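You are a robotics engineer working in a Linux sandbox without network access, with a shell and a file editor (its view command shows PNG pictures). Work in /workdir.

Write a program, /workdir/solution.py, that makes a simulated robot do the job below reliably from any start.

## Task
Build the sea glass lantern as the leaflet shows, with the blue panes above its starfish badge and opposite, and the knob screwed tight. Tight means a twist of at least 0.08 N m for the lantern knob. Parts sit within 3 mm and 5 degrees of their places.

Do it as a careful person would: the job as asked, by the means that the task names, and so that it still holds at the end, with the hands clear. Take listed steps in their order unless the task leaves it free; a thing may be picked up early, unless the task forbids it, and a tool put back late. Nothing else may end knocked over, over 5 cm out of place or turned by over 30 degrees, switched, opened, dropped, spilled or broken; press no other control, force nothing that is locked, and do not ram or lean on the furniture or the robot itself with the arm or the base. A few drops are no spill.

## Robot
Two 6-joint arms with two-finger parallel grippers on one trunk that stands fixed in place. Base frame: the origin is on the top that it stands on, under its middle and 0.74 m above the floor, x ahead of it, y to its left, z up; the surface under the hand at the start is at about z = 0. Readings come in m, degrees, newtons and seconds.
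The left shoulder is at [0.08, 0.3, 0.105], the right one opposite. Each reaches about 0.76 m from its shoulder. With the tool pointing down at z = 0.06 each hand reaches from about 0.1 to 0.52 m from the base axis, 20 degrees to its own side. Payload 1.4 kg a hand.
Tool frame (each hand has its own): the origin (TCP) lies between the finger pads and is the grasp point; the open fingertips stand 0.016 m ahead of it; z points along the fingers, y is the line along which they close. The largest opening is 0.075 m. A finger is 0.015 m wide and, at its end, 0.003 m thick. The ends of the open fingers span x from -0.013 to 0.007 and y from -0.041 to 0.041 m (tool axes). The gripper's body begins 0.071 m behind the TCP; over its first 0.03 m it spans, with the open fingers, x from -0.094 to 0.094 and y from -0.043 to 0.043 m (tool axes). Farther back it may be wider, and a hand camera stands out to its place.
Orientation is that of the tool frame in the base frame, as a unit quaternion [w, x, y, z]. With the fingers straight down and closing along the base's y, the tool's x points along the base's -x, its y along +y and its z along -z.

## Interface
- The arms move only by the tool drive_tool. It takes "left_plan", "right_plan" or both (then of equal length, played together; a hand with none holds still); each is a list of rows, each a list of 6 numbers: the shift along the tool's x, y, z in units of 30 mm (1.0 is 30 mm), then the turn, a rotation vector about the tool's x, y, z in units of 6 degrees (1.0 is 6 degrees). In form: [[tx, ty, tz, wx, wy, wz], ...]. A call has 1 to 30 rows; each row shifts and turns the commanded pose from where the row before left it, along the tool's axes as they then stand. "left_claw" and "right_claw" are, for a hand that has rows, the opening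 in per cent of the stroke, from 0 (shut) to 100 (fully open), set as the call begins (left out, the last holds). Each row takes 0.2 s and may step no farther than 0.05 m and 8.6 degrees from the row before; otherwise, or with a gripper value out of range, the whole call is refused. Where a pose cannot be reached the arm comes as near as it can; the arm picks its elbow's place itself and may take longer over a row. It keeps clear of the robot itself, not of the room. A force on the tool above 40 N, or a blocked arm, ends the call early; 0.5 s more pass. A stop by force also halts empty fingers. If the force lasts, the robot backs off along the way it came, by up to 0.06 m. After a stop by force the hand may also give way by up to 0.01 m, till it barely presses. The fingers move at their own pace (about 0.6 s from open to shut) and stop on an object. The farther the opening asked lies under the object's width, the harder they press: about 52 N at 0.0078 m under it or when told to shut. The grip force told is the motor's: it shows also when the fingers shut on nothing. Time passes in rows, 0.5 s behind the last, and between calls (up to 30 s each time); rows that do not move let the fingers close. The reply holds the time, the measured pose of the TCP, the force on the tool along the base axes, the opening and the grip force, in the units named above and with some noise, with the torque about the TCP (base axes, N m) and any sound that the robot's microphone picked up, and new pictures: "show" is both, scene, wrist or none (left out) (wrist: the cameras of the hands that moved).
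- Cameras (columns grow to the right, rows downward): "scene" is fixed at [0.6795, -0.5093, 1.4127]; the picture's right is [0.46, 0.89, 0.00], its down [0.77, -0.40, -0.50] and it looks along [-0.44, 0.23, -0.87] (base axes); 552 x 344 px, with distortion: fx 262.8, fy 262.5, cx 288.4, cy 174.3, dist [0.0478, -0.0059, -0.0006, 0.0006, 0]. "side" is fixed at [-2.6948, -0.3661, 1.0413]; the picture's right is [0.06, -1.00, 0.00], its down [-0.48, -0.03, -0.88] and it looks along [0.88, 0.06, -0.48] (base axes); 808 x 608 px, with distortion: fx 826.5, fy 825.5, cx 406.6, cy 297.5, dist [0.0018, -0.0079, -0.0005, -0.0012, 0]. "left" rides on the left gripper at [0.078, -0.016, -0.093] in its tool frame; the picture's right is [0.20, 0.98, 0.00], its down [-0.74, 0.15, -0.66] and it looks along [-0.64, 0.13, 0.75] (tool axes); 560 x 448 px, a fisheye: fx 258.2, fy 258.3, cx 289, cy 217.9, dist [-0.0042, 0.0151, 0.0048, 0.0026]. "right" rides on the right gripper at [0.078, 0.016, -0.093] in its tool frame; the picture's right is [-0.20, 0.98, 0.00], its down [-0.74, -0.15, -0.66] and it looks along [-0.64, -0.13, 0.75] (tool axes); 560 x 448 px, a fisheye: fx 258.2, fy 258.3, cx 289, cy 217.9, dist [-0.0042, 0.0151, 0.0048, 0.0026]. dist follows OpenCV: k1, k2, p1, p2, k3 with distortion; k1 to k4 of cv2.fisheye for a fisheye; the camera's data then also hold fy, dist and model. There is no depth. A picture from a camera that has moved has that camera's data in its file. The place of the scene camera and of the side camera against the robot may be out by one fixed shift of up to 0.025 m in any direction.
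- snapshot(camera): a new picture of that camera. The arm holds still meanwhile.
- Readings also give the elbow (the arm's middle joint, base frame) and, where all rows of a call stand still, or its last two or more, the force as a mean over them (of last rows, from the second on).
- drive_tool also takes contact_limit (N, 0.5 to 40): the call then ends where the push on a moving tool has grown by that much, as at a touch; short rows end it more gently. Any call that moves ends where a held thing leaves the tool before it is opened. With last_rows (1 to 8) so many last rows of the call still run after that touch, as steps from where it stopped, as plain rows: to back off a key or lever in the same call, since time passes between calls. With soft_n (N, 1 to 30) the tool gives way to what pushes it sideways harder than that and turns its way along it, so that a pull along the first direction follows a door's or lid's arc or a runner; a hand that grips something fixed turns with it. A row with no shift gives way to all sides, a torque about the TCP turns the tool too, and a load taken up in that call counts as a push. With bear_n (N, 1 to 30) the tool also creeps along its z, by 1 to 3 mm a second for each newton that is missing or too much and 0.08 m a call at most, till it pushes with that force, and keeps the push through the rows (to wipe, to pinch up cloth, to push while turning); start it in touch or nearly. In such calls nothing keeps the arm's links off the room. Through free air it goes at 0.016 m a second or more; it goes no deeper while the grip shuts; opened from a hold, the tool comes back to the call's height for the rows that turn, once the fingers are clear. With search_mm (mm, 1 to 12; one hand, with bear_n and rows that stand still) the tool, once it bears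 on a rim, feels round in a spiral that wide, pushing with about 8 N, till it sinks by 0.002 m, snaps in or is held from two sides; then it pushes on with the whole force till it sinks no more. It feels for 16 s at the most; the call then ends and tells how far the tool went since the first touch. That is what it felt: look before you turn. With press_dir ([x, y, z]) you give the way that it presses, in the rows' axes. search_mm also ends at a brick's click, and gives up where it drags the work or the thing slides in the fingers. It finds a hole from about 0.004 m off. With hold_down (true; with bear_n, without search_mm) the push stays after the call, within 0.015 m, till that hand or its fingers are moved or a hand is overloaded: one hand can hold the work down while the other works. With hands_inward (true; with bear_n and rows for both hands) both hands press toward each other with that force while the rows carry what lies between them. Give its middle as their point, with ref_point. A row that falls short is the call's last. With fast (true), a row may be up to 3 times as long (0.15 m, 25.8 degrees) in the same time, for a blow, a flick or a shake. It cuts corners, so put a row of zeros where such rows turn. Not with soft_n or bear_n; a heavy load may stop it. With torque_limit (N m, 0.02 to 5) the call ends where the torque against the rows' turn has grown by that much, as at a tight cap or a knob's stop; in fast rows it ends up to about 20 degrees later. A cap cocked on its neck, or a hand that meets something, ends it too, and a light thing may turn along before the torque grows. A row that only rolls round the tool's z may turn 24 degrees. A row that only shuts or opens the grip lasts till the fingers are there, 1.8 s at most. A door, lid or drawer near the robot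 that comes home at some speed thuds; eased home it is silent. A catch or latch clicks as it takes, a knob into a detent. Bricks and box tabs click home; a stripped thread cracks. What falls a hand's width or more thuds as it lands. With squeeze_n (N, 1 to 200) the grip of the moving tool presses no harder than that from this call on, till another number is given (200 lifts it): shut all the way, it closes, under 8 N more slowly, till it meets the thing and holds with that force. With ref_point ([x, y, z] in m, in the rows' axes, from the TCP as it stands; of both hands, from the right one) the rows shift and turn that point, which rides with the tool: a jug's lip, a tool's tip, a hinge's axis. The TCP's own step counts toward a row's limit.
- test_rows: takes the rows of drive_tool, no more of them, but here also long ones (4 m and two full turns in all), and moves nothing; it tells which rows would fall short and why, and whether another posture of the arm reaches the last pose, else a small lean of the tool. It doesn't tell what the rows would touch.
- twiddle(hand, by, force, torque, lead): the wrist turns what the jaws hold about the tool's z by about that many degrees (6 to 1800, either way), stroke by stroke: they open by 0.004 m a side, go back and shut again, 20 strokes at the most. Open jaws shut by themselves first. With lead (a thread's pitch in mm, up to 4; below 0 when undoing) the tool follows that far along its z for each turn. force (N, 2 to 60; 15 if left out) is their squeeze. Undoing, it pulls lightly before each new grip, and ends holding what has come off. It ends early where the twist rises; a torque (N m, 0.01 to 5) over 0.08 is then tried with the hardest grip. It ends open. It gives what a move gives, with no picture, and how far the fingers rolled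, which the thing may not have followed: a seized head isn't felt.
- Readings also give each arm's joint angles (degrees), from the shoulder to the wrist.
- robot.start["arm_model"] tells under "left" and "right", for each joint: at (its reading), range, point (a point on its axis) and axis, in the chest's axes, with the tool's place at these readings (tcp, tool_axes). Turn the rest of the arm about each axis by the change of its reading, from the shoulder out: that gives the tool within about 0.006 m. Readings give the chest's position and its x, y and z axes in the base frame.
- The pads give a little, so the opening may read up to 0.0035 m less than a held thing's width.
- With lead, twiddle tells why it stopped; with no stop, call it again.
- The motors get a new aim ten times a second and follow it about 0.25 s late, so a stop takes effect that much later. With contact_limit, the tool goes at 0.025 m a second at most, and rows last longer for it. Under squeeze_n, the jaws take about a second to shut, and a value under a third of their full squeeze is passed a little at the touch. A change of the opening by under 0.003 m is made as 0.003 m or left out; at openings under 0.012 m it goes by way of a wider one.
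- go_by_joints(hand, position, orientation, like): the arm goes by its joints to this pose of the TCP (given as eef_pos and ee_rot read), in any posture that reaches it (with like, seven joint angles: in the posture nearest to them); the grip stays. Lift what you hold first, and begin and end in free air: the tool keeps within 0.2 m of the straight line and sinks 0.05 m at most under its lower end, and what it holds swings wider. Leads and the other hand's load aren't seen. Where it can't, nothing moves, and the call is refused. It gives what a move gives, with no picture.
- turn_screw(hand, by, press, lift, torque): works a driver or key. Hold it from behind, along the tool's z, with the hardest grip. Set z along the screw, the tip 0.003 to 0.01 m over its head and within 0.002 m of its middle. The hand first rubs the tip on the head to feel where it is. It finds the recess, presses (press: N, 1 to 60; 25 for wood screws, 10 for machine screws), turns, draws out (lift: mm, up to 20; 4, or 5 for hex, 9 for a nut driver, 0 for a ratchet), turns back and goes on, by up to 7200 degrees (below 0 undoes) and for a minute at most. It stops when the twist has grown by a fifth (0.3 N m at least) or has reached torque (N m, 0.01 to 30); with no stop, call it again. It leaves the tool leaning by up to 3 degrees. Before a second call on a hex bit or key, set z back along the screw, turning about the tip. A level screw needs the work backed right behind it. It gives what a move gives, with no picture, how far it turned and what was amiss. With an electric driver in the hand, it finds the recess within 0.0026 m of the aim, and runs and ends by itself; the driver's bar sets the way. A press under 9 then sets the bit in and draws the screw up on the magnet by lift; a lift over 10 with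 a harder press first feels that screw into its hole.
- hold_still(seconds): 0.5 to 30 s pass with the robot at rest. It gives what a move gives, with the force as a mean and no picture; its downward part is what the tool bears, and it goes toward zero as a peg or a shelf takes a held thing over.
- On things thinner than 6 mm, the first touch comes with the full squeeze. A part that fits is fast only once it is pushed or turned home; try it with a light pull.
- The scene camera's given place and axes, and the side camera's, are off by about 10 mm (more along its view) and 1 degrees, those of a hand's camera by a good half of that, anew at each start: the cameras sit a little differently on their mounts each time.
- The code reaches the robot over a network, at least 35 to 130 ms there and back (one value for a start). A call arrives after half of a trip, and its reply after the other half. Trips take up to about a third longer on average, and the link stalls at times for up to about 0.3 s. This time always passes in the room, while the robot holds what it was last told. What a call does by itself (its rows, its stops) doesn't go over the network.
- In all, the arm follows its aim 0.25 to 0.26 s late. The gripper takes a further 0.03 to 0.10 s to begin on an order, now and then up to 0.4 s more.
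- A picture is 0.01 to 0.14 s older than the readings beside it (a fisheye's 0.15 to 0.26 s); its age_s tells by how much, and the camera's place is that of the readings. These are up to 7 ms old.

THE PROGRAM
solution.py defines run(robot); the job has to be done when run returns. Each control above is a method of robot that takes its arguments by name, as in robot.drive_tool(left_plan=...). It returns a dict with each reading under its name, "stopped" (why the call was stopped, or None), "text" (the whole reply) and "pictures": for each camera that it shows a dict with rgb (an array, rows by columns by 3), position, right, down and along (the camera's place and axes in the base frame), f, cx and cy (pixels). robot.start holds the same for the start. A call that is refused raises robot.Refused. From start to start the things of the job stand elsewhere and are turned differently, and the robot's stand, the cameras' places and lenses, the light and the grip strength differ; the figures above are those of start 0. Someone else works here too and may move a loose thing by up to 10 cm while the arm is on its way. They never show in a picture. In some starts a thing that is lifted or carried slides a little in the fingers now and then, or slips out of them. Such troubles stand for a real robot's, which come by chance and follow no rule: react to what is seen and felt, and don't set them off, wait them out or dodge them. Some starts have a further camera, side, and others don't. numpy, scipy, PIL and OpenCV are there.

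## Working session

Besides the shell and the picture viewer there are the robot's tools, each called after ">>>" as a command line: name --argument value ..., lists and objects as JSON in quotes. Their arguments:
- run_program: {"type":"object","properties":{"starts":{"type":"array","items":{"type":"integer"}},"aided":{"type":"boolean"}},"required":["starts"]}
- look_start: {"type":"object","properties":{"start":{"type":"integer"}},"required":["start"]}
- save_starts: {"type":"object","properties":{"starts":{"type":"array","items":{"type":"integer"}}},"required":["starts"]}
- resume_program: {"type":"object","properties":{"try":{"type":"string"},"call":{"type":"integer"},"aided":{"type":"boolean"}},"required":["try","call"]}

Start 0 reads:
time: 0.0
left_eef_pos: [0.3088, 0.2968, 0.1293]
left_ee_rot: [0.004, -0.005, 1.0, -0.003]
left_ft_force: [-0.5, 0.1, -0.2]
left_torque: [-0.02, 0.0, 0.03]
left_grip_width: 0.0749
left_gripper_force: 0.1
left_joint angles: [0.3, 4.0, 0.0, 99.4, 76.2, 89.6, 0.9]
left_elbow: [0.0989, 0.2998, 0.368]
right_eef_pos: [0.4001, -0.2966, 0.1307]
right_ee_rot: [0.004, 0.005, 1.0, 0.004]
right_ft_force: [0.2, 0.0, -0.8]
right_torque: [0.0, -0.05, -0.02]
right_grip_width: 0.0749
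right_gripper_force: 0.0
right_joint angles: [0.2, 24.9, 0.0, 72.7, 81.9, 89.5, 0.8]
right_elbow: [0.1909, -0.2999, 0.3451]
chest position: [-0.0001, -0.0001, 0.105]
chest axes: [[1.0, 0.0, 0.0], [0.0, 1.0, 0.0], [0.0, 0.0, 1.0]]
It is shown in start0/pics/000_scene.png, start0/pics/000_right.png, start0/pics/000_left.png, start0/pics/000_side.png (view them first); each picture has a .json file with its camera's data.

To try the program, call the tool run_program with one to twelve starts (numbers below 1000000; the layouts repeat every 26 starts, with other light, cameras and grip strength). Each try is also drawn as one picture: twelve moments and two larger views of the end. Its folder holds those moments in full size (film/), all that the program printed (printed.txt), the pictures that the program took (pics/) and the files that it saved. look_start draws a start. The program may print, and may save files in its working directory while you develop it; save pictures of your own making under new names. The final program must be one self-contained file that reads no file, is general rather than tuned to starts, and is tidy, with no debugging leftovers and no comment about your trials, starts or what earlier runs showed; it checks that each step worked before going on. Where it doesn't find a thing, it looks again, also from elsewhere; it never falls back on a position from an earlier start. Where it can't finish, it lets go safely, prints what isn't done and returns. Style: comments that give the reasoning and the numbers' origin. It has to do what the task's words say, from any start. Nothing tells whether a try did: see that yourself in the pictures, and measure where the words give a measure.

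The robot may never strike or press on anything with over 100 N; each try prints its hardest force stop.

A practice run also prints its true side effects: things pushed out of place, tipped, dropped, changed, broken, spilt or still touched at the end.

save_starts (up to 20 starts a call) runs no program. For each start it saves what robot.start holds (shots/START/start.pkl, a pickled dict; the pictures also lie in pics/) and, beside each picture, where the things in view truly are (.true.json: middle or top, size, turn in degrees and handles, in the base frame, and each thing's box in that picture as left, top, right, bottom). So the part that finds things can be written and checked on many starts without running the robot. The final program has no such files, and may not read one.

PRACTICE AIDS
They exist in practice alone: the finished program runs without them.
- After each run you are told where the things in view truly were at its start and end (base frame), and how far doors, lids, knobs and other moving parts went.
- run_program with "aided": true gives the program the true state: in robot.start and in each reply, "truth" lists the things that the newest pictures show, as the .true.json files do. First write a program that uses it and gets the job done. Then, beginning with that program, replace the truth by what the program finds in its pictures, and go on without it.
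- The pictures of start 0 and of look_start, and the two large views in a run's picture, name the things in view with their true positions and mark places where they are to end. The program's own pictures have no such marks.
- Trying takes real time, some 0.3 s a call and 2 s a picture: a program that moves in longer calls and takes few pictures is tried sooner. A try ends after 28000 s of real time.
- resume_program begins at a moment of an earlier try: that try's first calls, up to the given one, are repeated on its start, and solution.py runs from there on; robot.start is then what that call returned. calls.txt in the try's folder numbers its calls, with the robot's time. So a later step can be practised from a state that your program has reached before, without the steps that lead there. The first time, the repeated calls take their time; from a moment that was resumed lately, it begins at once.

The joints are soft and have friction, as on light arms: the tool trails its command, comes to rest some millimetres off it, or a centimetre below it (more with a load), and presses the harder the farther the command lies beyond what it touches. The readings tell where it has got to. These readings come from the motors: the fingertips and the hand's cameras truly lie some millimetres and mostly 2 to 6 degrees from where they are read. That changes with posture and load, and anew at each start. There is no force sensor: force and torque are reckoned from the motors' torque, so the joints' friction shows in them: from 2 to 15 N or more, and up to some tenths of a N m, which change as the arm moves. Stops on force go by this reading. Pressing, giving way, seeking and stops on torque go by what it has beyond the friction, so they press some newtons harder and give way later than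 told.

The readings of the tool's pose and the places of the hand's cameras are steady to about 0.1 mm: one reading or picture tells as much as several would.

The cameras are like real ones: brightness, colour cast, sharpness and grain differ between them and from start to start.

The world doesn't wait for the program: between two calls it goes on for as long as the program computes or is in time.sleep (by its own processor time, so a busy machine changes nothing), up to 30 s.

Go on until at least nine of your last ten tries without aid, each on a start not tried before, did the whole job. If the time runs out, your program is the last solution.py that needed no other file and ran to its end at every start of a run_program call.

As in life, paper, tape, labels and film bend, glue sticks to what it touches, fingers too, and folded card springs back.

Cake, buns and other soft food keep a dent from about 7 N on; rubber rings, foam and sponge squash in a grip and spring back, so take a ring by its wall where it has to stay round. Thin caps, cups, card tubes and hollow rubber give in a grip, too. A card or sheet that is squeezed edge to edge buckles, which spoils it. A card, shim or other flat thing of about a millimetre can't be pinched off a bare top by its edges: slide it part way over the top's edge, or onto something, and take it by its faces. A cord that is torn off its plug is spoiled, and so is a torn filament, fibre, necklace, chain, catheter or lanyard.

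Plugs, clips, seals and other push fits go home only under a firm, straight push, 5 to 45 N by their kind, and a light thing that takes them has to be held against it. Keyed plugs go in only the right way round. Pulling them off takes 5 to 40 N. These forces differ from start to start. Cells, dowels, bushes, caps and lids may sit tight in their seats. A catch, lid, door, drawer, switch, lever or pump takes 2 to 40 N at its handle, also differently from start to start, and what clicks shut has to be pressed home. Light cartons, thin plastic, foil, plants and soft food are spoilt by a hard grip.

```bash
cd /workdir; ls -laR . | head -50; for f in start0/pics/*.json; do echo $f; cat $f; echo; done; nproc; free -g; python3 -c "import cv2, scipy, numpy; print(cv2.__version__, scipy.__version__, numpy.__version__)"; pip list 2>/dev/null
```

```text
.:
total 16
drwxr-xr-x  4 agent agent 4096 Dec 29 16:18 .
drwxr-xr-x 22 root  root  4096 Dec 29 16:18 ..
drwxr-xr-x  2 agent agent 4096 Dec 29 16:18 pics
drwxr-xr-x  3 agent agent 4096 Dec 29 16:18 start0

./pics:
total 8
drwxr-xr-x 2 agent agent 4096 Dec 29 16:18 .
drwxr-xr-x 4 agent agent 4096 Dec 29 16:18 ..

./start0:
total 12
drwxr-xr-x 3 agent agent 4096 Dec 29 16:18 .
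drwxr-xr-x 4 agent agent 4096 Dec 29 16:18 ..
drwxr-xr-x 2 agent agent 4096 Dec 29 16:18 pics

./start0/pics:
total 1688
drwxr-xr-x 2 agent agent   4096 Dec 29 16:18 .
drwxr-xr-x 3 agent agent   4096 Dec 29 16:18 ..
-rw-r--r-- 1 agent agent    271 Jan  1  1970 000_left.json
-rw-r--r-- 1 agent agent 364126 Jan  1  1970 000_left.png
-rw-r--r-- 1 agent agent    275 Jan  1  1970 000_right.json
-rw-r--r-- 1 agent agent 321435 Jan  1  1970 000_right.png
-rw-r--r-- 1 agent agent    276 Jan  1  1970 000_scene.json
-rw-r--r-- 1 agent agent 307625 Jan  1  1970 000_scene.png
-rw-r--r-- 1 agent agent    280 Jan  1  1970 000_side.json
-rw-r--r-- 1 agent agent 702012 Jan  1  1970 000_side.png
start0/pics/000_left.json
{"position": [0.23, 0.2812, 0.2217], "right": [-0.2125, 0.9772, -0.0088], "down": [0.7328, 0.1653, 0.66], "along": [0.6464, 0.1338, -0.7512], "f": 258.2, "cx": 289.0, "cy": 217.9, "fy": 258.3, "dist": [-0.0042, 0.0151, 0.0048, 0.0026], "model": "fisheye", "age_s": 0.218}
start0/pics/000_right.json
{"position": [0.3218, -0.2798, 0.2233], "right": [0.2127, 0.9771, 0.0103], "down": [0.7317, -0.1663, 0.6611], "along": [0.6476, -0.133, -0.7502], "f": 258.2, "cx": 289.0, "cy": 217.9, "fy": 258.3, "dist": [-0.0042, 0.0151, 0.0048, 0.0026], "model": "fisheye", "age_s": 0.201}
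start0/pics/000_scene.json
{"position": [0.6795, -0.5093, 1.4127], "right": [0.4565, 0.8897, 0.0], "down": [0.7706, -0.3954, -0.4999], "along": [-0.4447, 0.2282, -0.8661], "f": 262.8, "cx": 288.4, "cy": 174.3, "fy": 262.5, "dist": [0.0478, -0.0059, -0.0006, 0.0006, 0], "model": "radial", "age_s": 0.03}
start0/pics/000_side.json
{"position": [-2.6948, -0.3661, 1.0413], "right": [0.0642, -0.9979, 0.0], "down": [-0.4765, -0.0307, -0.8786], "along": [0.8768, 0.0564, -0.4775], "f": 826.5, "cx": 406.6, "cy": 297.5, "fy": 825.5, "dist": [0.0018, -0.0079, -0.0005, -0.0012, 0], "model": "radial", "age_s": 0.046}
2
               total        used        free      shared  buff/cache   available
Mem:               3           0           3           0           0           3
Swap:              0           0           0
4.12.0 1.16.1 2.3.5
```

View /workdir/start0/pics/000_scene.png

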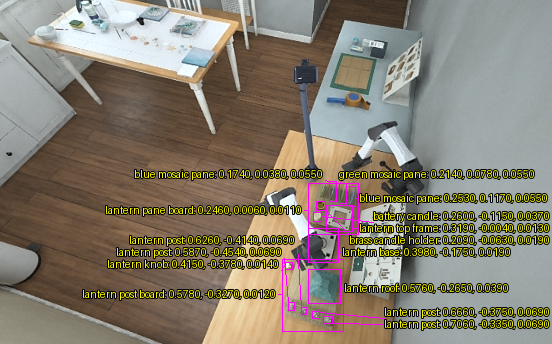

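View /workdir/start0/pics/000_right.png

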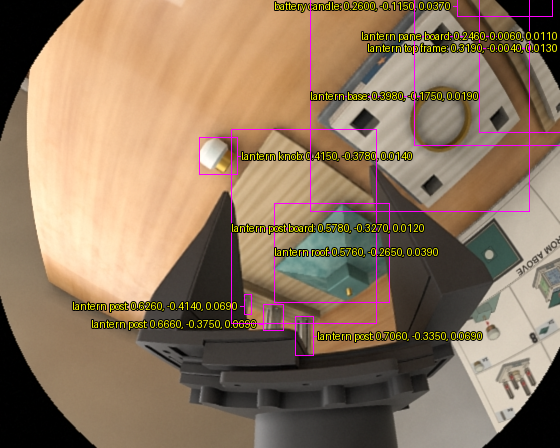

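View /workdir/start0/pics/000_left.png

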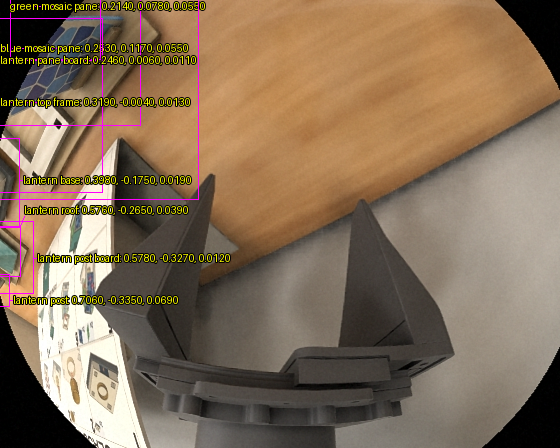

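View /workdir/start0/pics/000_side.png

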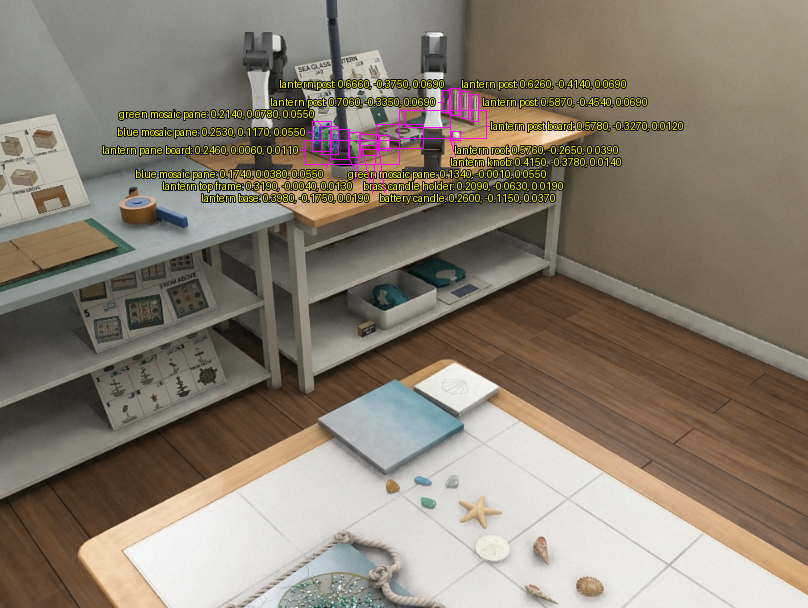

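>>> save_starts --starts '[0,1,2,3,4,5,6,7,8,9,10,11,12,13,14,15,16,17,18,19]'

```text
shots/0: start.pkl, pics/000_scene.true.json, pics/000_right.true.json, pics/000_left.true.json, pics/000_side.true.json
shots/1: start.pkl, pics/000_scene.true.json, pics/000_right.true.json, pics/000_left.true.json, pics/000_side.true.json
shots/2: start.pkl, pics/000_scene.true.json, pics/000_right.true.json, pics/000_left.true.json, pics/000_side.true.json
shots/3: start.pkl, pics/000_scene.true.json, pics/000_right.true.json, pics/000_left.true.json, pics/000_side.true.json
shots/4: start.pkl, pics/000_scene.true.json, pics/000_right.true.json, pics/000_left.true.json, pics/000_side.true.json
shots/5: start.pkl, pics/000_scene.true.json, pics/000_right.true.json, pics/000_left.true.json, pics/000_side.true.json
shots/6: start.pkl, pics/000_scene.true.json, pics/000_right.true.json, pics/000_left.true.json, pics/000_side.true.json
shots/7: start.pkl, pics/000_scene.true.json, pics/000_right.true.json, pics/000_left.true.json, pics/000_side.true.json
shots/8: start.pkl, pics/000_scene.true.json, pics/000_right.true.json, pics/000_left.true.json, pics/000_side.true.json
shots/9: start.pkl, pics/000_scene.true.json, pics/000_right.true.json, pics/000_left.true.json, pics/000_side.true.json
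shots/10: start.pkl, pics/000_scene.true.json, pics/000_right.true.json, pics/000_left.true.json, pics/000_side.true.json
shots/11: start.pkl, pics/000_scene.true.json, pics/000_right.true.json, pics/000_left.true.json, pics/000_side.true.json
shots/12: start.pkl, pics/000_scene.true.json, pics/000_right.true.json, pics/000_left.true.json, pics/000_side.true.json
shots/13: start.pkl, pics/000_scene.true.json, pics/000_right.true.json, pics/000_left.true.json, pics/000_side.true.json
shots/14: start.pkl, pics/000_scene.true.json, pics/000_right.true.json, pics/000_left.true.json, pics/000_side.true.json
shots/15: start.pkl, pics/000_scene.true.json, pics/000_right.true.json, pics/000_left.true.json, pics/000_side.true.json
shots/16: start.pkl, pics/000_scene.true.json, pics/000_right.true.json, pics/000_left.true.json, pics/000_side.true.json
shots/17: start.pkl, pics/000_scene.true.json, pics/000_right.true.json, pics/000_left.true.json, pics/000_side.true.json
shots/18: start.pkl, pics/000_scene.true.json, pics/000_right.true.json, pics/000_left.true.json, pics/000_side.true.json
shots/19: start.pkl, pics/000_scene.true.json, pics/000_right.true.json, pics/000_left.true.json, pics/000_side.true.json
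```

>>> look_start --start 1

```text
time: 0.0
left_eef_pos: [0.3085, 0.2961, 0.1343]
left_ee_rot: [0.003, -0.004, 1.0, -0.005]
left_ft_force: [-0.5, -0.5, 0.2]
left_torque: [-0.03, -0.01, 0.02]
left_grip_width: 0.075
left_gripper_force: 0.1
left_joint angles: [0.3, 4.1, 0.0, 98.2, 77.4, 89.4, 0.9]
left_elbow: [0.0989, 0.2998, 0.368]
right_eef_pos: [0.3996, -0.2963, 0.1307]
right_ee_rot: [0.003, 0.005, 1.0, 0.004]
right_ft_force: [-0.8, -1.0, 0.2]
right_torque: [-0.01, 0.0, 0.0]
right_grip_width: 0.075
right_gripper_force: 0.0
right_joint angles: [0.3, 24.9, 0.0, 72.8, 82.0, 89.5, 0.8]
right_elbow: [0.1909, -0.2992, 0.3451]
chest position: [-0.0, -0.0, 0.1049]
chest axes: [[1.0, 0.0, 0.0], [0.0, 1.0, 0.0], [0.0, 0.0, 1.0]]
pictures: runs/002_start1/pics/000_scene.png, runs/002_start1/pics/000_right.png, runs/002_start1/pics/000_left.png, runs/002_start1/pics/000_side.png
```

>>> save_starts --starts '[20,21,22,23,24,25,26,27,28,29,30,31,32,33,34,35,36,37,38,39]'

```text
shots/20: start.pkl, pics/000_scene.true.json, pics/000_right.true.json, pics/000_left.true.json, pics/000_side.true.json
shots/21: start.pkl, pics/000_scene.true.json, pics/000_right.true.json, pics/000_left.true.json, pics/000_side.true.json
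shots/22: start.pkl, pics/000_scene.true.json, pics/000_right.true.json, pics/000_left.true.json, pics/000_side.true.json
shots/23: start.pkl, pics/000_scene.true.json, pics/000_right.true.json, pics/000_left.true.json, pics/000_side.true.json
shots/24: start.pkl, pics/000_scene.true.json, pics/000_right.true.json, pics/000_left.true.json, pics/000_side.true.json
shots/25: start.pkl, pics/000_scene.true.json, pics/000_right.true.json, pics/000_left.true.json, pics/000_side.true.json
shots/26: start.pkl, pics/000_scene.true.json, pics/000_right.true.json, pics/000_left.true.json, pics/000_side.true.json
shots/27: start.pkl, pics/000_scene.true.json, pics/000_right.true.json, pics/000_left.true.json, pics/000_side.true.json
shots/28: start.pkl, pics/000_scene.true.json, pics/000_right.true.json, pics/000_left.true.json, pics/000_side.true.json
shots/29: start.pkl, pics/000_scene.true.json, pics/000_right.true.json, pics/000_left.true.json, pics/000_side.true.json
shots/30: start.pkl, pics/000_scene.true.json, pics/000_right.true.json, pics/000_left.true.json, pics/000_side.true.json
shots/31: start.pkl, pics/000_scene.true.json, pics/000_right.true.json, pics/000_left.true.json, pics/000_side.true.json
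shots/32: start.pkl, pics/000_scene.true.json, pics/000_right.true.json, pics/000_left.true.json, pics/000_side.true.json
shots/33: start.pkl, pics/000_scene.true.json, pics/000_right.true.json, pics/000_left.true.json, pics/000_side.true.json
shots/34: start.pkl, pics/000_scene.true.json, pics/000_right.true.json, pics/000_left.true.json, pics/000_side.true.json
shots/35: start.pkl, pics/000_scene.true.json, pics/000_right.true.json, pics/000_left.true.json, pics/000_side.true.json
shots/36: start.pkl, pics/000_scene.true.json, pics/000_right.true.json, pics/000_left.true.json, pics/000_side.true.json
shots/37: start.pkl, pics/000_scene.true.json, pics/000_right.true.json, pics/000_left.true.json, pics/000_side.true.json
shots/38: start.pkl, pics/000_scene.true.json, pics/000_right.true.json, pics/000_left.true.json, pics/000_side.true.json
shots/39: start.pkl, pics/000_scene.true.json, pics/000_right.true.json, pics/000_left.true.json, pics/000_side.true.json
```

```bash
cd /workdir; ls shots/0 shots/0/pics; cat shots/0/pics/000_scene.true.json; echo; python3 -c "
import pickle
d=pickle.load(open('shots/0/start.pkl','rb'))
for k,v in d.items():
    if k=='pictures':
        for c,p in v.items(): print(c,{a:(b if a!='rgb' else b.shape) for a,b in p.items()})
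    else: print(k,v)
"
```

```text
shots/0:
pics
start.pkl

shots/0/pics:
000_left.json
000_left.png
000_left.true.json
000_right.json
000_right.png
000_right.true.json
000_scene.json
000_scene.png
000_scene.true.json
000_side.json
000_side.png
000_side.true.json
{"time_s": 0.0, "things": [{"name": "lantern post", "centre": [0.587, -0.454, 0.069], "size": [0.018, 0.018, 0.122], "yaw": -45.0, "tilt": 0, "foot_top_z": [0.008, 0.131], "box": [288, 302, 294, 310]}, {"name": "lantern post", "centre": [0.626, -0.414, 0.069], "size": [0.018, 0.018, 0.122], "yaw": -45.0, "tilt": 0, "foot_top_z": [0.008, 0.131], "box": [301, 307, 306, 314]}, {"name": "lantern post", "centre": [0.666, -0.375, 0.069], "size": [0.018, 0.018, 0.122], "yaw": -45.0, "tilt": 0, "foot_top_z": [0.008, 0.131], "box": [312, 311, 319, 318]}, {"name": "lantern post", "centre": [0.706, -0.335, 0.069], "size": [0.018, 0.018, 0.122], "yaw": -45.0, "tilt": 0, "foot_top_z": [0.008, 0.131], "box": [323, 316, 332, 323]}, {"name": "blue mosaic pane", "centre": [0.253, 0.117, 0.055], "size": [0.085, 0.004, 0.094], "yaw": -45.0, "tilt": 0, "foot_top_z": [0.008, 0.102], "box": [349, 186, 355, 206]}, {"name": "green mosaic pane", "centre": [0.134, -0.001, 0.055], "size": [0.085, 0.004, 0.094], "yaw": -45.0, "tilt": 0, "foot_top_z": [0.008, 0.102]}, {"name": "green mosaic pane", "centre": [0.214, 0.078, 0.055], "size": [0.085, 0.004, 0.094], "yaw": -45.0, "tilt": 0, "foot_top_z": [0.008, 0.102], "box": [339, 183, 346, 203]}, {"name": "blue mosaic pane", "centre": [0.174, 0.038, 0.055], "size": [0.085, 0.004, 0.094], "yaw": -45.0, "tilt": 0, "foot_top_z": [0.008, 0.102], "box": [329, 181, 336, 201]}, {"name": "brass candle holder", "centre": [0.209, -0.063, 0.019], "size": [0.05, 0.05, 0.022], "yaw": -45.0, "tilt": 0, "foot_top_z":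 [0.008, 0.03], "box": [316, 201, 325, 210]}, {"name": "battery candle", "centre": [0.26, -0.115, 0.037], "size": [0.038, 0.038, 0.058], "yaw": -45.0, "tilt": 0, "foot_top_z": [0.008, 0.066], "box": [313, 212, 321, 221]}, {"name": "lantern top frame", "centre": [0.319, -0.004, 0.013], "size": [0.12, 0.12, 0.01], "yaw": -45.0, "tilt": 0, "foot_top_z": [0.008, 0.018], "box": [326, 205, 352, 231]}, {"name": "lantern roof", "centre": [0.576, -0.265, 0.039], "size": [0.128, 0.128, 0.061], "yaw": -45.0, "tilt": 0, "foot_top_z": [0.008, 0.069], "box": [308, 269, 340, 303]}, {"name": "lantern knob", "centre": [0.415, -0.378, 0.014], "size": [0.028, 0.028, 0.031], "yaw": -37.0, "tilt": 93, "foot_top_z": [-0.004, 0.032], "box": [285, 262, 292, 269]}, {"name": "lantern base", "centre": [0.398, -0.175, 0.019], "size": [0.15, 0.15, 0.038], "yaw": -45.0, "tilt": 0, "foot_top_z": [0.0, 0.038], "box": [308, 228, 338, 262]}, {"name": "lantern post board", "centre": [0.578, -0.327, 0.012], "size": [0.26, 0.24, 0.024], "yaw": -45.0, "tilt": 0, "foot_top_z": [0.0, 0.024], "box": [282, 259, 343, 331]}, {"name": "lantern pane board", "centre": [0.246, 0.006, 0.011], "size": [0.26, 0.24, 0.022], "yaw": -45.0, "tilt": 0, "foot_top_z": [0.0, 0.022], "box": [308, 183, 358, 234]}]}
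stopped None
text time: 0.0
left_eef_pos: [0.3088, 0.2968, 0.1293]
left_ee_rot: [0.004, -0.005, 1.0, -0.003]
left_ft_force: [-0.5, 0.1, -0.2]
left_torque: [-0.02, 0.0, 0.03]
left_grip_width: 0.0749
left_gripper_force: 0.1
left_joint angles: [0.3, 4.0, 0.0, 99.4, 76.2, 89.6, 0.9]
left_elbow: [0.0989, 0.2998, 0.368]
right_eef_pos: [0.4001, -0.2966, 0.1307]
right_ee_rot: [0.004, 0.005, 1.0, 0.004]
right_ft_force: [0.2, 0.0, -0.8]
right_torque: [0.0, -0.05, -0.02]
right_grip_width: 0.0749
right_gripper_force: 0.0
right_joint angles: [0.2, 24.9, 0.0, 72.7, 81.9, 89.5, 0.8]
right_elbow: [0.1909, -0.2999, 0.3451]
chest position: [-0.0001, -0.0001, 0.105]
chest axes: [[1.0, 0.0, 0.0], [0.0, 1.0, 0.0], [0.0, 0.0, 1.0]]
time 0.0
left_eef_pos [0.3088, 0.2968, 0.1293]
left_ee_rot [0.004, -0.005, 1.0, -0.003]
left_ft_force [-0.5, 0.1, -0.2]
left_torque [-0.02, 0.0, 0.03]
left_grip_width 0.0749
left_gripper_force 0.1
left_joint angles [0.3, 4.0, 0.0, 99.4, 76.2, 89.6, 0.9]
left_elbow [0.0989, 0.2998, 0.368]
right_eef_pos [0.4001, -0.2966, 0.1307]
right_ee_rot [0.004, 0.005, 1.0, 0.004]
right_ft_force [0.2, 0.0, -0.8]
right_torque [0.0, -0.05, -0.02]
right_grip_width 0.0749
right_gripper_force 0.0
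right_joint angles [0.2, 24.9, 0.0, 72.7, 81.9, 89.5, 0.8]
right_elbow [0.1909, -0.2999, 0.3451]
chest position [-0.0001, -0.0001, 0.105]
chest axes [[1.0, 0.0, 0.0], [0.0, 1.0, 0.0], [0.0, 0.0, 1.0]]
scene {'position': array([ 0.6795, -0.5093,  1.4127]), 'right': array([0.4565, 0.8897, 0.    ]), 'down': array([ 0.7706, -0.3954, -0.4999]), 'along': array([-0.4447,  0.2282, -0.8661]), 'f': 262.8, 'cx': 288.4, 'cy': 174.3, 'fy': 262.5, 'dist': array([ 0.0478, -0.0059, -0.0006,  0.0006,  0.    ]), 'model': 'radial', 'age_s': 0.03, 'rgb': (344, 552, 3)}
right {'position': array([ 0.3218, -0.2798,  0.2233]), 'right': array([0.2127, 0.9771, 0.0103]), 'down': array([ 0.7317, -0.1663,  0.6611]), 'along': array([ 0.6476, -0.133 , -0.7502]), 'f': 258.2, 'cx': 289.0, 'cy': 217.9, 'fy': 258.3, 'dist': array([-0.0042,  0.0151,  0.0048,  0.0026]), 'model': 'fisheye', 'age_s': 0.201, 'rgb': (448, 560, 3)}
left {'position': array([0.23  , 0.2812, 0.2217]), 'right': array([-0.2125,  0.9772, -0.0088]), 'down': array([0.7328, 0.1653, 0.66  ]), 'along': array([ 0.6464,  0.1338, -0.7512]), 'f': 258.2, 'cx': 289.0, 'cy': 217.9, 'fy': 258.3, 'dist': array([-0.0042,  0.0151,  0.0048,  0.0026]), 'model': 'fisheye', 'age_s': 0.218, 'rgb': (448, 560, 3)}
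side {'position': array([-2.6948, -0.3661,  1.0413]), 'right': array([ 0.0642, -0.9979,  0.    ]), 'down': array([-0.4765, -0.0307, -0.8786]), 'along': array([ 0.8768,  0.0564, -0.4775]), 'f': 826.5, 'cx': 406.6, 'cy': 297.5, 'fy': 825.5, 'dist': array([ 0.0018, -0.0079, -0.0005, -0.0012,  0.    ]), 'model': 'radial', 'age_s': 0.046, 'rgb': (608, 808, 3)}
arm_model {'left': {'at': [0.31, 4.04, 0.0, 99.36, 76.17, 89.57, 0.9], 'range': [[-148.0, 173.0], [-88.0, 118.0], [0.0, 0.0], [2.0, 175.0], [-88.0, 88.0], [2.0, 178.0], [-118.0, 118.0]], 'point': [[0.06, 0.3, -0.0409], [0.08, 0.2999, 0.0], [0.08, 0.2999, 0.0], [0.0986, 0.2998, 0.2634], [0.3509, 0.2984, 0.2649], [0.3909, 0.2982, 0.1912], [0.3517, 0.2981, 0.1556]], 'axis': [[0.0, 0.0, -1.0], [0.0055, 1.0, 0.0], [0.0, 0.0, 0.0], [0.0055, 1.0, 0.0], [0.0055, 1.0, 0.0], [1.0, -0.0055, 0.0074], [-0.0073, 0.0075, 0.9999]], 'slides': [False, False, False, False, False, False, False], 'tcp': [0.3086, 0.2967, 0.0243], 'tool_axes': [[-0.9999, -0.0102, -0.0073], [-0.0101, 0.9999, -0.0076], [0.0073, -0.0075, -0.9999]]}, 'right': {'at': [0.21, 24.89, 0.0, 72.74, 81.86, 89.47, 0.77], 'range': [[-148.0, 173.0], [-88.0, 118.0], [0.0, 0.0], [2.0, 175.0], [-88.0, 88.0], [2.0, 178.0], [-118.0, 118.0]], 'point': [[0.06, -0.3, -0.0409], [0.08, -0.2999, 0.0], [0.08, -0.2999, 0.0], [0.1911, -0.2995, 0.2395], [0.4419, -0.2986, 0.2665], [0.4821, -0.2985, 0.1928], [0.4429, -0.2983, 0.1572]], 'axis': [[0.0, 0.0, 1.0], [-0.0036, 1.0, 0.0], [0.0, 0.0, 0.0], [-0.0036, 1.0, 0.0], [-0.0036, 1.0, 0.0], [-1.0, -0.0036, -0.009], [0.0089, 0.0092, -0.9999]], 'slides': [False, False, False, False, False, False, False], 'tcp': [0.4001, -0.2967, 0.0258], 'tool_axes': [[-0.9999, 0.0099, -0.0088], [0.0098, 0.9999, 0.0093], [0.0089, 0.0092, -0.9999]]}}
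```

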